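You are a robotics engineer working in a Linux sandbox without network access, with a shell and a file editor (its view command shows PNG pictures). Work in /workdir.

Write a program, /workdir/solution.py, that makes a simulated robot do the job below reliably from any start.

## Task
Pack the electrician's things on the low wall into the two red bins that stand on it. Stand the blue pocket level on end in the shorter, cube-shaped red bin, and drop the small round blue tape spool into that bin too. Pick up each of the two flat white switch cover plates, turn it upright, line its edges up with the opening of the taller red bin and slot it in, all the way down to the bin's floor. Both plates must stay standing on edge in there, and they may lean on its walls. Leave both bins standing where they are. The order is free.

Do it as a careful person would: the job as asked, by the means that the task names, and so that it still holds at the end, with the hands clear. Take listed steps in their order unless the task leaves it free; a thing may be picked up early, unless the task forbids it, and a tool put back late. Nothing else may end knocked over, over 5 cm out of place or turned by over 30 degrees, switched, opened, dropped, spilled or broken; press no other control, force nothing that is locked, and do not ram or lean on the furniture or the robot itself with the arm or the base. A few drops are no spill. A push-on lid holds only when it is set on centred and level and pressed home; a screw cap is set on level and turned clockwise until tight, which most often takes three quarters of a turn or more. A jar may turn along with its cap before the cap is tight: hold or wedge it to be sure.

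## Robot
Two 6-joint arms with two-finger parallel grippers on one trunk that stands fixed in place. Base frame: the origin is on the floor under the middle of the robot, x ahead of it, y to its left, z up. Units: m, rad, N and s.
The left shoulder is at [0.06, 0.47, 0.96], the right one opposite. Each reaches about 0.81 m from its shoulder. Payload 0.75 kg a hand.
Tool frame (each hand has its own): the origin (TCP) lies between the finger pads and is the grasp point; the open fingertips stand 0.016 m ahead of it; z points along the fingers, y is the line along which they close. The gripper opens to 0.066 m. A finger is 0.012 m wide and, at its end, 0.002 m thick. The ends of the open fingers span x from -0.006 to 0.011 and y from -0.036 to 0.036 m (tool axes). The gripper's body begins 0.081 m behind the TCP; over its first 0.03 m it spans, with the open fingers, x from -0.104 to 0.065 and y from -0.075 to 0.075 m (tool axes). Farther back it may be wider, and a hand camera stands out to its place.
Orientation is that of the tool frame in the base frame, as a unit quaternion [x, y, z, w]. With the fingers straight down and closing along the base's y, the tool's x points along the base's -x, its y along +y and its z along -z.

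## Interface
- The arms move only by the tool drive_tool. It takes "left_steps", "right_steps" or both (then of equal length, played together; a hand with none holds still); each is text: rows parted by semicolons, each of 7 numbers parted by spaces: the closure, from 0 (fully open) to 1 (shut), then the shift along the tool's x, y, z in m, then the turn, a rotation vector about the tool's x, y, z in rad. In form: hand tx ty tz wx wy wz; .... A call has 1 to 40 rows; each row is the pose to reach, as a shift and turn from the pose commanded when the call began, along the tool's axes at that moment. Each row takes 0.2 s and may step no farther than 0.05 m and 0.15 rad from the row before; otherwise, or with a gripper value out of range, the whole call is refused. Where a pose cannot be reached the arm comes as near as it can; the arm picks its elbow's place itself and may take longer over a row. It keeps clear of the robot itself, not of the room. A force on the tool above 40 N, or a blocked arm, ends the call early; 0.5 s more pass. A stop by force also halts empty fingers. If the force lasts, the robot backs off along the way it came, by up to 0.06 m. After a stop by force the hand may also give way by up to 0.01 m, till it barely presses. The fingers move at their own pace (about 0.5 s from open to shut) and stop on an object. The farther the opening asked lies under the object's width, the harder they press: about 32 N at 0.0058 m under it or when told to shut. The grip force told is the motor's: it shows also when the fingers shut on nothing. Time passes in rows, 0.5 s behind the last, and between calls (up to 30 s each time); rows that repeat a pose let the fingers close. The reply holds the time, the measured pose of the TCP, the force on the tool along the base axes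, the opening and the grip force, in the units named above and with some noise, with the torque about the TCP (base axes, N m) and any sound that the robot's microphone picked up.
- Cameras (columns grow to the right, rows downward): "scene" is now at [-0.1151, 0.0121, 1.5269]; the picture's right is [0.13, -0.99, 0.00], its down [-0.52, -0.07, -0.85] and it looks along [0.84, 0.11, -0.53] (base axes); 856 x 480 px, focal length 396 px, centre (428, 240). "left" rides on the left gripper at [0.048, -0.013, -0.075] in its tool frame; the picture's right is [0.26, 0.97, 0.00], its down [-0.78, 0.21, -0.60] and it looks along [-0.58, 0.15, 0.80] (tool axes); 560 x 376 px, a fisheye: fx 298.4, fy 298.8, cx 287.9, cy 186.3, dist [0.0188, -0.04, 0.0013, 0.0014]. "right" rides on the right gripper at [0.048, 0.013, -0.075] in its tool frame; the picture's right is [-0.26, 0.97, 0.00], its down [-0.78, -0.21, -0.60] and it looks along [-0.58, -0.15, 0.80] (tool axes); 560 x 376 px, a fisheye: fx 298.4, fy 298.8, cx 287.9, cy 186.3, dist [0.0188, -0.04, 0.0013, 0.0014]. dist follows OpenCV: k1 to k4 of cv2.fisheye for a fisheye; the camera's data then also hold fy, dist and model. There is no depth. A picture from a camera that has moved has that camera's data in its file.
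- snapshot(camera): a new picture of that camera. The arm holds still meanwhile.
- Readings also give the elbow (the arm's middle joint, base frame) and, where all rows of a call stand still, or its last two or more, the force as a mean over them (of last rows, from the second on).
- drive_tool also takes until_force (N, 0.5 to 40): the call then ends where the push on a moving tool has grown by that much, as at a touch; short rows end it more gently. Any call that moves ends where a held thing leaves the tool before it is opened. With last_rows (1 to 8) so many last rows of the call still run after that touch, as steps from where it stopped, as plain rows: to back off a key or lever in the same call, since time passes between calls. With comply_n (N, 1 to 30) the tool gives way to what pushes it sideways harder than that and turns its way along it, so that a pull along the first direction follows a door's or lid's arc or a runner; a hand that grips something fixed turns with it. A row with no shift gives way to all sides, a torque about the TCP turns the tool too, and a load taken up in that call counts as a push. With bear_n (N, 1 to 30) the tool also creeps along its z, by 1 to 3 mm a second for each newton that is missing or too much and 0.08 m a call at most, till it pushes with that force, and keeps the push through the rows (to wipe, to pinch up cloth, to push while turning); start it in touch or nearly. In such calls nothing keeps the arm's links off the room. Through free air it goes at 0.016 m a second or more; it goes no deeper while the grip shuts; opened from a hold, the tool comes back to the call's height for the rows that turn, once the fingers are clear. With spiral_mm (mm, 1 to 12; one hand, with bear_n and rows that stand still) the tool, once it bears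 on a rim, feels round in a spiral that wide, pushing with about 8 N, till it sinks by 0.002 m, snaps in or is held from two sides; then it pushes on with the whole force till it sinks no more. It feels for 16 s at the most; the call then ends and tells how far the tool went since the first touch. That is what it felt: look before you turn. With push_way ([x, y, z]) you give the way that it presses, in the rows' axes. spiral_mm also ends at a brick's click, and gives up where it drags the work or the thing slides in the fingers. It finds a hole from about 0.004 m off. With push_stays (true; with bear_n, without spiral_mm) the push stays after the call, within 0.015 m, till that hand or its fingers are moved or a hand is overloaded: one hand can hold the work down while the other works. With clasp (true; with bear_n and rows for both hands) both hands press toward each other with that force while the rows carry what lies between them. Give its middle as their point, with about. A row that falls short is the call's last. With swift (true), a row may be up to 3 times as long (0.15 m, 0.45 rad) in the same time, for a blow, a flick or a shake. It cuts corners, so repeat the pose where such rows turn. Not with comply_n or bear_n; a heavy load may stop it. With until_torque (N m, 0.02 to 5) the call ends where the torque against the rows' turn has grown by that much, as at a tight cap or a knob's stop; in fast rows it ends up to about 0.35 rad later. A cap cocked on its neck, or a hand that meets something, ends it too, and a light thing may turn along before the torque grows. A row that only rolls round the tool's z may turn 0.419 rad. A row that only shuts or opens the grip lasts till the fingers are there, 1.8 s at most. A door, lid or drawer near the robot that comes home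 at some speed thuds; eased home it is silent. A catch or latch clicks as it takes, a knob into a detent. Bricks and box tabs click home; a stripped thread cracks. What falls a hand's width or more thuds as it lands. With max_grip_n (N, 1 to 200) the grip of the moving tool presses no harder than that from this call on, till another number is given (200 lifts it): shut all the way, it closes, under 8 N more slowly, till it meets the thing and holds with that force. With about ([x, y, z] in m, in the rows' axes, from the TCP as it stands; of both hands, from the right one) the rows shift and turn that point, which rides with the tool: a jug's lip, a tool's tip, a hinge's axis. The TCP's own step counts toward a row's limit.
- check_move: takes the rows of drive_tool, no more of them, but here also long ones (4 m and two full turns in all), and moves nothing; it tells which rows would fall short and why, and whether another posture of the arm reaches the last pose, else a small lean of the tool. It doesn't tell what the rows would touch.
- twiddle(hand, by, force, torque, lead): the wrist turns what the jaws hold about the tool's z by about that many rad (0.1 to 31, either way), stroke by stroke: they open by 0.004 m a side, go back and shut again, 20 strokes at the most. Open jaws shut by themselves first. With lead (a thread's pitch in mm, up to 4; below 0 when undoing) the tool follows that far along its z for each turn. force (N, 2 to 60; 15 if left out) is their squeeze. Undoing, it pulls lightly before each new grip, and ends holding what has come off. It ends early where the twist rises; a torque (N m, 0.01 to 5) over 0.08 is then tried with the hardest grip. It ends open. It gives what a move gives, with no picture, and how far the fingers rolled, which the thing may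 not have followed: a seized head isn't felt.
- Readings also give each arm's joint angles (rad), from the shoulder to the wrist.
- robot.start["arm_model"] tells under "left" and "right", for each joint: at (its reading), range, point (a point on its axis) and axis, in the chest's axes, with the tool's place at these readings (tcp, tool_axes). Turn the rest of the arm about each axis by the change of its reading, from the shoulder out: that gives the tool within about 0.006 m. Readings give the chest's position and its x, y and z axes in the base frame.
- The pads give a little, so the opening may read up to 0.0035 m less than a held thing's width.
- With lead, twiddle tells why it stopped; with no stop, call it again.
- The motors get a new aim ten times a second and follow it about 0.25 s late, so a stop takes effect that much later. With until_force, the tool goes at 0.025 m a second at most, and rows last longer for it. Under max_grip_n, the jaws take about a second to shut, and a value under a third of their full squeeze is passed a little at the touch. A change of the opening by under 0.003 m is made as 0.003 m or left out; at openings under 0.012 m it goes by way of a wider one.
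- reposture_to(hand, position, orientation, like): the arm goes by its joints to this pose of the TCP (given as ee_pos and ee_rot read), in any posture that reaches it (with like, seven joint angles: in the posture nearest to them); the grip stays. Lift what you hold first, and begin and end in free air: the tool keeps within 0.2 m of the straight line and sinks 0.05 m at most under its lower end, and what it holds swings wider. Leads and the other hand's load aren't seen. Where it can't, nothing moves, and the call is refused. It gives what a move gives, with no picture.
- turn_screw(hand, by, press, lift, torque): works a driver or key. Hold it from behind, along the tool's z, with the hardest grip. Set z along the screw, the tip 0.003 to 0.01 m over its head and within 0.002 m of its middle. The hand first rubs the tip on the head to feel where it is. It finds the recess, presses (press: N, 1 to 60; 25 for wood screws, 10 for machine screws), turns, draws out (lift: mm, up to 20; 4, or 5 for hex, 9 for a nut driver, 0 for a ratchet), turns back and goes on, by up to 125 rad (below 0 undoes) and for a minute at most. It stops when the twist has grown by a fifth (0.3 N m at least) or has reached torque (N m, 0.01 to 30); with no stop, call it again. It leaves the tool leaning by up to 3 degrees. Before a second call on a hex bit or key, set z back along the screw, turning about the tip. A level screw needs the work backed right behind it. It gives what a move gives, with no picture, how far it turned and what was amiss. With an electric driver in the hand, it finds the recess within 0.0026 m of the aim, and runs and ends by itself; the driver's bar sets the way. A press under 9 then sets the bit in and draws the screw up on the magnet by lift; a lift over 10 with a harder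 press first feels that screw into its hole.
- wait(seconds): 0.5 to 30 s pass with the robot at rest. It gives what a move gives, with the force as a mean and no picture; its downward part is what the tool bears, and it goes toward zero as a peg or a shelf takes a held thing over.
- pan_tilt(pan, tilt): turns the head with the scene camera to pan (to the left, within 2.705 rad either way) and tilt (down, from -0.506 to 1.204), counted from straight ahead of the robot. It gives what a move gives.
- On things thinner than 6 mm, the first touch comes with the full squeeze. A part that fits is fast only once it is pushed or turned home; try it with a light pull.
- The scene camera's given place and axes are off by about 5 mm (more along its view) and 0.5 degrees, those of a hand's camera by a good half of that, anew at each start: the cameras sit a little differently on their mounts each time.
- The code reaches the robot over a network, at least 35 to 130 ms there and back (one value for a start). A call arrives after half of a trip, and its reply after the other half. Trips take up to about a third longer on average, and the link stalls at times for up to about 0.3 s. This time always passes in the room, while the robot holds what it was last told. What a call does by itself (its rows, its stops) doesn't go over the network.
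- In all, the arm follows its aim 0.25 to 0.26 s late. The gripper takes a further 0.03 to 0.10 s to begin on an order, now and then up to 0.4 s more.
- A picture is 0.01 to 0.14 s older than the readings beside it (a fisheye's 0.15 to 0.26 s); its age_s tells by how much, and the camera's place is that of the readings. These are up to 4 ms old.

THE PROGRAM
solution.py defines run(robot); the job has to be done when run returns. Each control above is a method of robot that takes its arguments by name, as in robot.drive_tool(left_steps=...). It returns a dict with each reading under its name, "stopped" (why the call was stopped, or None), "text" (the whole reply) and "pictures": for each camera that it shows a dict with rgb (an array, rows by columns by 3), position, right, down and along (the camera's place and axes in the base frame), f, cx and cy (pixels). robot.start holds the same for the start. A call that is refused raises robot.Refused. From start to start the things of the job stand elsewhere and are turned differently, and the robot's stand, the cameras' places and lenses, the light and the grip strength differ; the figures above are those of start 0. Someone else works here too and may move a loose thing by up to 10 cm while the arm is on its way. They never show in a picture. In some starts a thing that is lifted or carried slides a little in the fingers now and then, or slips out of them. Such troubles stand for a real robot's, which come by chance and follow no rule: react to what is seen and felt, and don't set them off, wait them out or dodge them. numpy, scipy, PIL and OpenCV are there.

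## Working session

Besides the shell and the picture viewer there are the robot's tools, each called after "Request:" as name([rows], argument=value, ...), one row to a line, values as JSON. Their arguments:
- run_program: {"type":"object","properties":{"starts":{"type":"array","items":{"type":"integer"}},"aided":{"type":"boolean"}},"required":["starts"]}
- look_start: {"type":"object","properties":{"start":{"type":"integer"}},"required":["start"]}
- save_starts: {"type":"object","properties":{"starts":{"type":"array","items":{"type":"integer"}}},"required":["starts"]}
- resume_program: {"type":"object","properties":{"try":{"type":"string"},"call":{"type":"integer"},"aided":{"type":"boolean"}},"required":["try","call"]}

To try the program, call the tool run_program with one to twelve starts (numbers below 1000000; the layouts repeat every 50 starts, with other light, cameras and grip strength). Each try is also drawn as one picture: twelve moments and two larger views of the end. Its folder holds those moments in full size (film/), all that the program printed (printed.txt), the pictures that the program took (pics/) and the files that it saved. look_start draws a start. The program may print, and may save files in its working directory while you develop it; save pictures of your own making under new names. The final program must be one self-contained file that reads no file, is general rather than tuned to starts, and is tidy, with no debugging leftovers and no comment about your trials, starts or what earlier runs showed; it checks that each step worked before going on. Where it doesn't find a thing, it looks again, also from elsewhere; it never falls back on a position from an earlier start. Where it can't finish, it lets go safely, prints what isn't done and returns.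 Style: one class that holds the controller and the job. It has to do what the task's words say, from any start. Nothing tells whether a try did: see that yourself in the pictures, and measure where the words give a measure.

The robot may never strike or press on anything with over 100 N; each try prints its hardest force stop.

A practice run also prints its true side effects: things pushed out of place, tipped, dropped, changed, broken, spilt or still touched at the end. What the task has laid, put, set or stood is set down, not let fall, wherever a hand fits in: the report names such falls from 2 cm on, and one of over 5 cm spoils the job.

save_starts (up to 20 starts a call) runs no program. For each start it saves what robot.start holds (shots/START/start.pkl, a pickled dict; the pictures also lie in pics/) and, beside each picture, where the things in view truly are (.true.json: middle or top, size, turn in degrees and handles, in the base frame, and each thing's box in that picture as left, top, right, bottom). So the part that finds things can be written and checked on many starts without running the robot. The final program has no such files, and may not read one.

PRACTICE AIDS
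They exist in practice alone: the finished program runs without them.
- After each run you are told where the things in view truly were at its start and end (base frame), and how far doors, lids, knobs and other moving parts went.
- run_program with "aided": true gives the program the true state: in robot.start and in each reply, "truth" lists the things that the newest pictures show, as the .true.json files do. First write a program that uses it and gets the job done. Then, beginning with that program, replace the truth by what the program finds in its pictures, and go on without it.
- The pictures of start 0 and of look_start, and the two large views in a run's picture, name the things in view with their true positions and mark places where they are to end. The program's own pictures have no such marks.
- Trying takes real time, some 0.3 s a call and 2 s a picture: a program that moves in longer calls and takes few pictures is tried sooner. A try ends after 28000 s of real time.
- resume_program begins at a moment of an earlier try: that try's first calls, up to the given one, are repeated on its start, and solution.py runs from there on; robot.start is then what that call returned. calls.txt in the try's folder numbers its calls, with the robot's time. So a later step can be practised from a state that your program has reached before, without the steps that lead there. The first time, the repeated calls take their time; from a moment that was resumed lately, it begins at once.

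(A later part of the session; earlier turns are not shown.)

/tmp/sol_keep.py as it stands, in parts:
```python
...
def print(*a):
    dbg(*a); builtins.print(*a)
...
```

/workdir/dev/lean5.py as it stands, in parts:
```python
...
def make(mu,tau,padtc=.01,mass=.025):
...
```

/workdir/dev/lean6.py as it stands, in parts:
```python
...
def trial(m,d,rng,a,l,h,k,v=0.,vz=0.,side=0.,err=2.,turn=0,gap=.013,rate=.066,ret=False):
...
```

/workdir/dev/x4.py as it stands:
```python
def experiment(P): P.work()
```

```bash
cd /workdir/dev; cat > lean7.py <<'E'
exec(open('/workdir/dev/lean6.py').read().split("if __name__")[0])
CF=[(.195,.02,.066,.01),(.195,.045,.033,.01),(.18,.01,.033,.01),(.21,.01,.02,.01),(.195,.02,.033,.02),(.18,.08,.066,.01),(.21,.06,.03,.006),(.195,.03,.04,.006)]
MD=[(make(mu,tau,tc),rate) for mu,tau,rate,tc in CF]
def ens(a,l,n=8,**k):
    rng=np.random.default_rng(1); out=[]
    for h,hk in ((10,2),(19,2),(28,3),(40,6)):
        r=np.array([trial(m,d,rng,a,l,h+rng.uniform(-3,3),hk,rate=rate*rng.uniform(.85,1.15),**k)[0] for (m,d),rate in MD for _ in range(n)])
        out.append('%2.0f/%2.0f/%2.0f'%(100*np.mean(r>28),100*np.mean(r<4),100*np.mean(r<-28)))
    print('foot',a,'lean',l,k,' '.join(out),flush=True)
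if __name__=='__main__':
  if sys.argv[1]=='a':
    for l in (4,6.5,9,12): ens(4,l)
    for l in (0,2,4,6.5): ens(4,l,v=.015)
  else:
    for l in (0,2,4,6.5,9): ens(4,l,v=.03)
    ens(4,6.5,side=4); ens(4,6.5,vz=-.03); ens(4,6.5,vz=.04)
E
(python lean7.py a > /tmp/la & python lean7.py b > /tmp/lb; wait); cat /tmp/la /tmp/lb
```

```text
foot 4 lean 4 {}  0/14/ 0  0/25/ 6  0/25/ 2  0/19/12
foot 4 lean 6.5 {}  0/ 0/ 0  0/27/12  0/20/19  0/36/22
foot 4 lean 9 {}  0/ 0/ 0  0/ 9/ 5  0/42/23  0/39/11
foot 4 lean 12 {}  0/ 0/ 0  0/ 2/ 0  0/ 9/ 3  0/25/17
foot 4 lean 0 {'v': 0.015}  0/97/ 0  0/100/ 0  0/100/ 0  0/98/ 0
foot 4 lean 2 {'v': 0.015}  0/48/ 0  0/44/ 0  0/56/ 0  0/47/ 8
foot 4 lean 4 {'v': 0.015}  0/ 8/ 0  0/14/ 3  0/17/ 8  0/17/ 9
foot 4 lean 6.5 {'v': 0.015}  0/ 0/ 0  0/23/12  0/23/17  0/36/17
foot 4 lean 0 {'v': 0.03}  0/88/ 0  0/94/ 0  0/95/ 0  0/91/ 0
foot 4 lean 2 {'v': 0.03}  0/23/ 0  0/28/ 2  0/22/ 5  0/25/ 5
foot 4 lean 4 {'v': 0.03}  0/ 2/ 0  0/14/ 6  0/11/ 5  0/16/11
foot 4 lean 6.5 {'v': 0.03}  0/ 0/ 0  0/17/ 8  0/22/ 6  0/38/17
foot 4 lean 9 {'v': 0.03}  0/ 0/ 0  0/ 5/ 0  0/22/ 3  0/25/ 5
foot 4 lean 6.5 {'side': 4}  0/ 0/ 0  0/27/12  0/20/19  0/36/22
foot 4 lean 6.5 {'vz': -0.03}  0/ 0/ 0  0/ 2/ 0  0/19/12  0/36/19
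foot 4 lean 6.5 {'vz': 0.04}  0/ 2/ 0  0/36/30  0/20/17  0/34/27
```

```bash
cd /workdir/dev; wc -l p*.py x4.py; cat build.sh; cat p1_base.py
```

```text
   420 p1_base.py
   626 p2_ctrl.py
   349 p3_job.py
   557 p4_exec.py
   339 p4_old.py
     4 p5_run.py
     1 x4.py
  2296 total
#!/bin/bash
cd /workdir/dev
if [ "$1" = final ]; then cat p1_base.py p2_ctrl.py p3_job.py p4_exec.py p5_run.py > ../solution.py
else cat p1_base.py p2_ctrl.py p3_job.py p4_exec.py devtools.py harness.py $1 > ../solution.py; fi
python3 -m py_compile ../solution.py && wc -l ../solution.py
"""Packs the level, the tape spool and both cover plates into the two red bins.

One Kalman filter holds the places of the things together with the errors of the cameras'
mounts and of the arms' joints. It is fed by fitting the things' outlines to the pictures.
Every grasp and path is chosen by a search over a model of the hands and the things.
"""
import itertools
import math
from contextlib import suppress
from functools import lru_cache, partial
from types import SimpleNamespace as Record

import cv2
import numpy as np
from scipy.ndimage import gaussian_filter1d
from scipy.spatial import ConvexHull
from scipy.spatial.transform import Rotation

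HANDS = ("left", "right")
DEG = math.pi / 180
X, Y, Z = np.eye(3)
WALL_TOP, WALL_WIDTH = 0.872, 0.116
BIN_FLOOR, BIN_WALL = 0.004, 0.003
FULL_GAP = 0.066
FINGERTIP = np.array([0.003, 0.0, 0.016])
CAMERA = np.array([0.048, 0.0, -0.075])
HEAD_TURNS = ((0, 0.75), (0.35, 0.85), (-0.35, 0.85), (0, 0.6))
JOINT_ERRORS = np.array([1, 1, 1.3, 3, 2.5, 3]) * DEG
WOOD = np.array([100.0, 82.0, 63.0])


# ---------------------------------------------------------------- rigid motions

def frame(position=(0, 0, 0), turn=(0, 0, 0)):
    """A pose from a position and a rotation vector."""
    pose = np.eye(4)
    pose[:3, :3] = cv2.Rodrigues(np.array(turn, float))[0]
    pose[:3, 3] = position
    return pose


def spin(axis, angle):
    return frame(turn=axis * angle)


def turn_of(pose):
    return Rotation.from_matrix(pose[:3, :3]).as_rotvec()


def inverse(pose):
    result = np.eye(4)
    result[:3, :3] = pose[:3, :3].T
    result[:3, 3] = -pose[:3, 3] @ pose[:3, :3]
    return result


def carried(pose, points):
    return points @ pose[:3, :3].T + pose[:3, 3]


def between(a, b, share):
    step = inverse(a) @ b
    return a @ frame(step[:3, 3] * share, turn_of(step) * share)


def apart(a, b):
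    """Distance and angle between two poses."""
    cosine = (np.sum(a[:3, :3] * b[:3, :3]) - 1) / 2
    return np.linalg.norm(a[:3, 3] - b[:3, 3]), math.acos(max(-1.0, min(1.0, cosine)))


def subdivided(poses, step, turn):
    """The poses with others put between them, at most step and turn apart."""
    path = [poses[0]]
    for a, b in zip(poses, poses[1:]):
        distance, angle = apart(a, b)
        count = max(1, math.ceil(max(distance / step, angle / turn)))
        path += [between(a, b, k / count) for k in range(1, count)] + [b]
    return path


def pointing(heading, tilt, roll=0.0):
    """Fingers tilted from straight down toward a heading; with no roll the camera is below."""
    return spin(Z, heading) @ spin(Y, math.pi - tilt) @ spin(Z, roll)


def hanging(heading):
    """A thing's long axis straight down, with its width toward a heading."""
    return spin(Z, heading - math.pi / 2) @ spin(Y, math.pi / 2)


def heading_of(vector):
    return math.atan2(vector[1], vector[0])


def slant_of(pose):
    """How far a thing's long axis is from upright."""
    return math.acos(min(1.0, abs(pose[2, 0])))


def other_hand(hand):
    return HANDS[hand == "left"]


def wrapped(angle, period=2 * math.pi):
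    return (angle + period / 2) % period - period / 2


def unit(vectors):
    return vectors / (np.linalg.norm(vectors, axis=-1, keepdims=True) + 1e-12)


# ---------------------------------------------------------------- solids

def box(low, high):
    return np.array(list(itertools.product(*zip(low, high))), float)


def ring(length, width, radius, z, steps=4):
    """Points round a rectangle with rounded corners."""
    points = []
    for k, (sx, sy) in enumerate(((1, 1), (-1, 1), (-1, -1), (1, -1))):
        for angle in np.linspace(k, k + 1, steps) * math.pi / 2:
            points.append([sx * (length / 2 - radius) + radius * math.cos(angle),
                           sy * (width / 2 - radius) + radius * math.sin(angle), z])
    return np.array(points)


def solid(corners, spacing=0.007):
    """A convex solid, as its faces' planes and points along its edges."""
    hull = ConvexHull(corners)
    planes = np.unique(hull.equations.round(6), axis=0)
    touches = np.abs(corners @ planes[:, :3].T + planes[:, 3]) < 1e-5
    points = [corners[hull.vertices]]
    for i, j in itertools.combinations(hull.vertices, 2):
        if np.sum(touches[i] & touches[j]) >= 2:
            count = int(np.linalg.norm(corners[i] - corners[j]) / spacing) + 2
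            points.append(np.linspace(corners[i], corners[j], count)[1:-1])
    return Record(points=np.vstack(points), planes=planes, counts=[len(planes)])


def joined(solids):
    return Record(points=np.vstack([s.points for s in solids]),
                  planes=np.vstack([s.planes for s in solids]),
                  counts=[n for s in solids for n in s.counts])


def placed(body, pose):
    normals = body.planes[:, :3] @ pose[:3, :3].T
    planes = np.column_stack([normals, body.planes[:, 3] - normals @ pose[:3, 3]])
    return Record(points=carried(pose, body.points), planes=planes, counts=body.counts)


def firsts(body):
    return np.cumsum([0] + body.counts[:-1])


def clearance(a, b, limit=0.06):
    """About the distance between two bodies, up to limit; below zero where they overlap."""
    least = limit
    for one, other in ((a, b), (b, a)):
        low, high = other.points.min(0) - limit, other.points.max(0) + limit
        near = one.points[np.all((one.points > low) & (one.points < high), axis=1)]
        if len(near):
            heights = other.planes[:, :3] @ near.T + other.planes[:, 3:]
            least = min(least, min(part.max(0).min() for part in np.split(heights, firsts(other)[1:])))
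    return least


def room(body, poses, obstacles, needed=-1.0, limit=0.02):
    """The least clearance of a body over some poses; it stops looking once under needed."""
    least = limit
    for pose in poses:
        least = min(least, clearance(placed(body, pose), obstacles, limit))
        if least <= needed:
            break
    return least


def first_hit(body, origin, rays, swell=0.0):
    """How far each ray runs till it meets the body, grown by swell."""
    height = (body.planes[:, :3] @ origin + body.planes[:, 3] - swell)[:, None]
    slope = body.planes[:, :3] @ rays.T + 1e-12
    run = -height / slope
    enters = np.maximum.reduceat(np.where(slope < 0, run, -np.inf), firsts(body))
    leaves = np.minimum.reduceat(np.where(slope > 0, run, np.inf), firsts(body))
    return np.where((enters < leaves) & (enters > 0), enters, np.inf).min(0)


def bin_model(length, width, height):
    low, high = -height / 2, height / 2
    skins = [np.vstack([ring(length - 0.017, width - 0.017, 0.006, low),
                        ring(length - 0.010, width - 0.010, 0.009, low + 0.0035),
                        ring(length, width, 0.009, high - 0.004)]),
             np.vstack([ring(length + 0.006, width + 0.006, 0.012, z) for z in (high - 0.004, high - 0.001)])]
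    half = np.array([length, width]) / 2
    parts = [box([*(0.006 - half), low], [*(half - 0.006), low + BIN_FLOOR])]
    for axis, side in itertools.product((0, 1), (-1, 1)):
        corners = []
        for z, outer, inner in ((low, -0.005, -0.005 - BIN_WALL), (high, 0.003, -BIN_WALL)):
            for out, along in itertools.product((outer, inner), (-1, 1)):
                corner = [0, 0, z]
                corner[axis] = side * (half[axis] + out)
                corner[1 - axis] = along * (half[1 - axis] + outer - 0.003)
                corners.append(corner)
        parts.append(np.array(corners))
    return Record(size=np.array([length, width, height]), colour="red", skins=skins,
                  hulls=[solid(skin) for skin in skins], body=joined([solid(part) for part in parts]))


def block_model(length, width, height, radius, colour, grips, squeezes=(200,), steps=2):
    """A thing to pack; grips are the least and the most that the opening reads on it, squeezes the grip's forces in turn."""
    skin = np.vstack([ring(length, width, radius, z, steps) for z in (-height / 2, height / 2)])
    return Record(size=np.array([length, width, height]), colour=colour, grips=grips, squeezes=squeezes,
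                  skins=[skin], body=solid(skin))


MODELS = {"tall bin": bin_model(0.098, 0.088, 0.135),
          "cube bin": bin_model(0.100, 0.100, 0.095),
          "level": block_model(0.1695, 0.0315, 0.0215, 0.001, "blue", (0.026, 0.036)),
          "level on its side": block_model(0.1695, 0.0215, 0.0315, 0.001, "blue", (0.016, 0.025)),
          "spool": block_model(0.052, 0.052, 0.013, 0.0259, "blue", (0.036, 0.056), (5, 20), 6),
          "plate": block_model(0.114, 0.070, 0.0055, 0.0005, "pale", (0.002, 0.008))}

# Slices of a finger: z, x from and to, y from and to (counted from half the opening).
FINGER = ((0.016, -0.003, 0.009, 0.000, 0.002), (-0.030, -0.020, 0.020, 0.003, 0.023),
          (-0.050, -0.027, 0.026, 0.004, 0.026), (-0.075, -0.027, 0.026, 0.005, 0.026))
# The corners between which the hand's camera sees a finger's outline.
FINGER_OUTLINE = np.array([[0.0129, 0.0126, -0.008], [0.0079, 0.0025, 0.016], [0.0079, 0.0001, 0.016],
                           [-0.0017, 0.0, 0.016], [-0.0102, 0.0023, -0.008]])


@lru_cache(maxsize=None)
def fingers_model(millimetres):
    return joined([solid(np.array([[x, side * (millimetres / 2000 + y), z]
                                   for z, x0, x1, y0, y1 in FINGER for x in (x0, x1) for y in (y0, y1)]))
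                   for side in (-1, 1)])


@lru_cache(maxsize=None)
def palm_model(hand):
    """The gripper behind its fingers: rail, motor, wrist, the block on its back, the camera."""
    y = -0.013 if hand == "left" else 0.013
    block = np.array([[x, side, z] for side in (-0.026, 0.026)
                      for x, z in ((-0.100, -0.093), (-0.114, -0.122), (-0.075, -0.139), (-0.060, -0.110))])
    return joined([solid(part) for part in (
        box((-0.020, -0.076, -0.100), (0.017, 0.076, -0.074)),
        box((-0.041, -0.020, -0.140), (0.030, 0.020, -0.086)),
        box((-0.045, -0.045, -0.225), (0.045, 0.045, -0.135)), block,
        box((0.015, y - 0.013, -0.095), (0.065, y + 0.013, -0.072)))])


@lru_cache(maxsize=None)
def hand_model(hand, millimetres):
    return joined([fingers_model(millimetres), palm_model(hand)])


WALL = solid(box((0, -1, -WALL_TOP), (WALL_WIDTH, 1, 0)), 0.012)
LINK = solid(box((-0.04, -0.04, -0.03), (0.04, 0.04, 0.32)), 0.03)


# ---------------------------------------------------------------- pictures

def project(lens, camera, points):
    """Pixels of points in the base frame."""
    local = carried(inverse(camera), points)
    if lens.dist is None:
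        return local[:, :2] / np.maximum(local[:, 2:], 1e-3) * lens.focal + lens.centre
    radius = np.hypot(local[:, 0], local[:, 1]) + 1e-12
    angle = np.arctan2(radius, local[:, 2])
    bent = angle * np.polyval([*lens.dist[::-1], 1], np.minimum(angle, 1.4) ** 2)
    return local[:, :2] * (bent / radius)[:, None] * lens.focal + lens.centre


def rays_of(lens, camera, pixels):
    """Directions of pixels in the base frame."""
    flat = (pixels - lens.centre) / lens.focal
    if lens.dist is None:
        return unit(np.column_stack([flat, np.ones(len(flat))])) @ camera[:3, :3].T
    angle = bent = np.hypot(flat[:, 0], flat[:, 1]) + 1e-12
    for _ in range(8):
        angle = bent / np.polyval([*lens.dist[::-1], 1], angle ** 2)
    return np.column_stack([flat * (np.sin(angle) / bent)[:, None], np.cos(angle)]) @ camera[:3, :3].T


def sampled(image, pixels):
    return cv2.remap(image, pixels.astype(np.float32), None, cv2.INTER_LINEAR)


def ramp(value, low, high):
    return np.clip((value - low) / (high - low), 0, 1)


def tinge(colour, rgb):
    """How much of red or blue is left in pixels, also under a sheen."""
    return rgb @ np.array([1, -2, 1] if colour == "red" else [-1, 0, 1], np.float32) / (rgb.sum(-1) + 20)


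def likeness(colour, rgb):
    """How much pixels look like a colour, from 0 to 1."""
    total = rgb.sum(-1) + 20
    if colour == "red":
        return ramp(np.minimum(tinge(colour, rgb), (rgb[..., 0] - rgb[..., 1]) / total), 0.08, 0.18)
    if colour == "blue":
        return ramp((rgb[..., 2] - rgb[..., 0]) / total, 0.07, 0.18)
    return ramp(np.abs(rgb[..., 0] - rgb[..., 2]) / total, 0.115, 0.07) * ramp(total, 170, 320)


def silhouette(eye, corners, focal):
    """Points along the outline of a convex solid, and the outline's direction at each."""
    sights = corners - eye
    along = unit(sights.mean(0))
    across = unit(np.cross(along, [0.3, 0.9, 0.1]))
    flat = sights @ np.array([across, np.cross(along, across)]).T / np.maximum(sights @ along, 1e-3)[:, None]
    rim = corners[cv2.convexHull(flat.astype(np.float32), returnPoints=False)[:, 0]]
    edges = np.roll(rim, -1, 0) - rim
    middles = rim + edges / 2 - eye
    lengths = focal * np.linalg.norm(np.cross(edges, middles), axis=1) / np.sum(middles ** 2, 1) + 1e-6
    ends = np.cumsum(lengths)
    count = int(np.clip(ends[-1] / 3, 24, 160))
    runs = (np.arange(count) + 0.5) * ends[-1] / count
    k = np.searchsorted(ends, runs)
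    return rim[k] + edges[k] * (1 - (ends[k] - runs) / lengths[k])[:, None], unit(edges[k])


def skins_in(view, model):
    """The solids that make up a thing's outline; from the head, only the spool's upper flange shows blue."""
    if model is MODELS["spool"] and view.camera == "scene":
        return [np.maximum(model.skins[0], [-1, -1, model.size[2] / 2 - 0.002])]
    return model.skins


def find_edges(view, pixels, normals, colour, reach):
    """Where, along each outward normal, a patch of that colour ends, how plainly, and if there is light to tell."""
    offsets = np.arange(-reach - 4, reach + 4.01, 0.5)
    line = pixels[:, None] + normals[:, None] * offsets[:, None]
    tangents = (normals[:, ::-1] * [1, -1])[:, None]
    rgb = gaussian_filter1d(sum(sampled(view.image, line + k * tangents) for k in (-1, 0, 1)) / 3, 1.2, axis=1)
    free = sampled(view.free, line) > 0.99
    inside, outside, offsets = rgb[:, 4:-12], rgb[:, 12:-4], offsets[8:-8]
    step = np.linalg.norm(inside - outside, axis=-1) + 1e-6
    brighter = (outside - inside).sum(-1) / ((outside + inside).sum(-1) + 20)
    if colour == "wall":
        score = ramp(brighter, 0.05, 0.3) * ramp(outside.sum(-1), 280, 420)
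    elif colour == "dark":
        score = ramp(brighter, 0.03, 0.45)
    elif colour == "pale":
        score = likeness(colour, inside) * ramp(step / (np.linalg.norm(inside, axis=-1) + 10), 0.04, 0.3)
        score *= np.where(brighter > 0, 0.6, 1)
    else:
        within, without = tinge(colour, inside), tinge(colour, outside)
        faint = ramp(within - without, 0.02, 0.08) * ramp(within, 0.0, 0.04) * ramp(without, 0.14, 0.07)
        score = np.maximum(likeness(colour, inside) - likeness(colour, outside), 0.5 * faint * ramp(step, 6, 16))
    score = score * free[:, 2:-14] * free[:, 14:-2]
    fall, way = -np.gradient(rgb, axis=1), (inside - outside) / step[..., None]
    sharpness = np.clip((fall[:, 8:-8] * way).sum(-1) / step, 0, 0.3)
    best = np.argmax(score * (1 + 2 * sharpness) * np.exp(-0.5 * (offsets / reach) ** 2), axis=1)
    rows, around = np.arange(len(best)), np.arange(-4, 5)
    peak = (fall[rows[:, None], best[:, None] + 8 + around] * way[rows, best][:, None]).sum(-1)
    peak = np.maximum(peak - 0.4 * peak.max(1, keepdims=True), 0) + 1e-9
    lit = inside[:, len(offsets) // 2].sum(-1) > (150 if colour == "pale" else 60)
    lit |= outside[:, len(offsets) // 2].sum(-1) > 150
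    return offsets[best] + peak @ around / 2 / peak.sum(1), score[rows, best], lit


def verdict(agreement, telling, leverage):
    """How well an outline's telling points agree with a picture: all of them, and those that fix the worse axis."""
    match = agreement[telling].mean() if telling.any() else 0.0
    weights = ramp(np.abs(leverage[telling]), 0.15, 0.5)
    return Record(match=match, shown=int(telling.sum()),
                  worst=((agreement[telling] @ weights + 4 * match) / (weights.sum(0) + 4)).min())


def blot_match(likely, outline, reach):
    """Slides an outline over a map; gives the scores of the shifts, and the shifts."""
    corner = np.floor(outline.min(0)).astype(int) - 5
    size = np.ceil(outline.max(0)).astype(int) + 6 - corner
    inside = np.zeros(size[::-1], np.uint8)
    cv2.fillConvexPoly(inside, cv2.convexHull(np.round((outline - corner) * 16).astype(np.int32)), 1, shift=4)
    border = cv2.dilate(inside, np.ones((5, 5), np.uint8)) - inside
    kernel = (inside / inside.sum() - 0.7 * border / border.sum()).astype(np.float32)
    columns, rows = (np.arange(c - reach, c + s + reach) for c, s in zip(corner, size))
    patch = sampled(likely, np.dstack(np.meshgrid(columns, rows)))
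    shifts = np.dstack(np.meshgrid(*[np.arange(-reach, reach + 1)] * 2)).reshape(-1, 2)
    return cv2.matchTemplate(patch, kernel, cv2.TM_CCORR).ravel(), shifts


def best_of(candidates, rate, enough, least):
    """The candidate whose clearance, counted up to enough, most outweighs its cost.

    Candidates are pairs of a cost (in metres of clearance) and a choice. rate gets a choice and
    the clearance that it needs to win; it gives a record with a clearance, or None.
    """
    best = None
    for cost, choice in sorted(candidates, key=lambda pair: pair[0]):
        needed = max(least, best.score + cost) if best else least
        if needed >= enough:
            break
        rated = rate(choice, needed)
        if rated and rated.clearance > needed:
            rated.score = min(rated.clearance, enough) - cost - getattr(rated, "cost", 0)
            if not best or rated.score > best.score:
                best = rated
    return best


def choices(*options):
    """Every combination of options, each a mapping from a value to its cost, as candidates."""
    return [(sum(option[value] for option, value in zip(options, choice)), choice)
            for choice in itertools.product(*options)]


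def costs(values, rate, best=0):
    return {value: rate * abs(value - best) for value in values}


class Setback(Exception):
    """A step didn't work; the scene has to be looked at afresh."""
```

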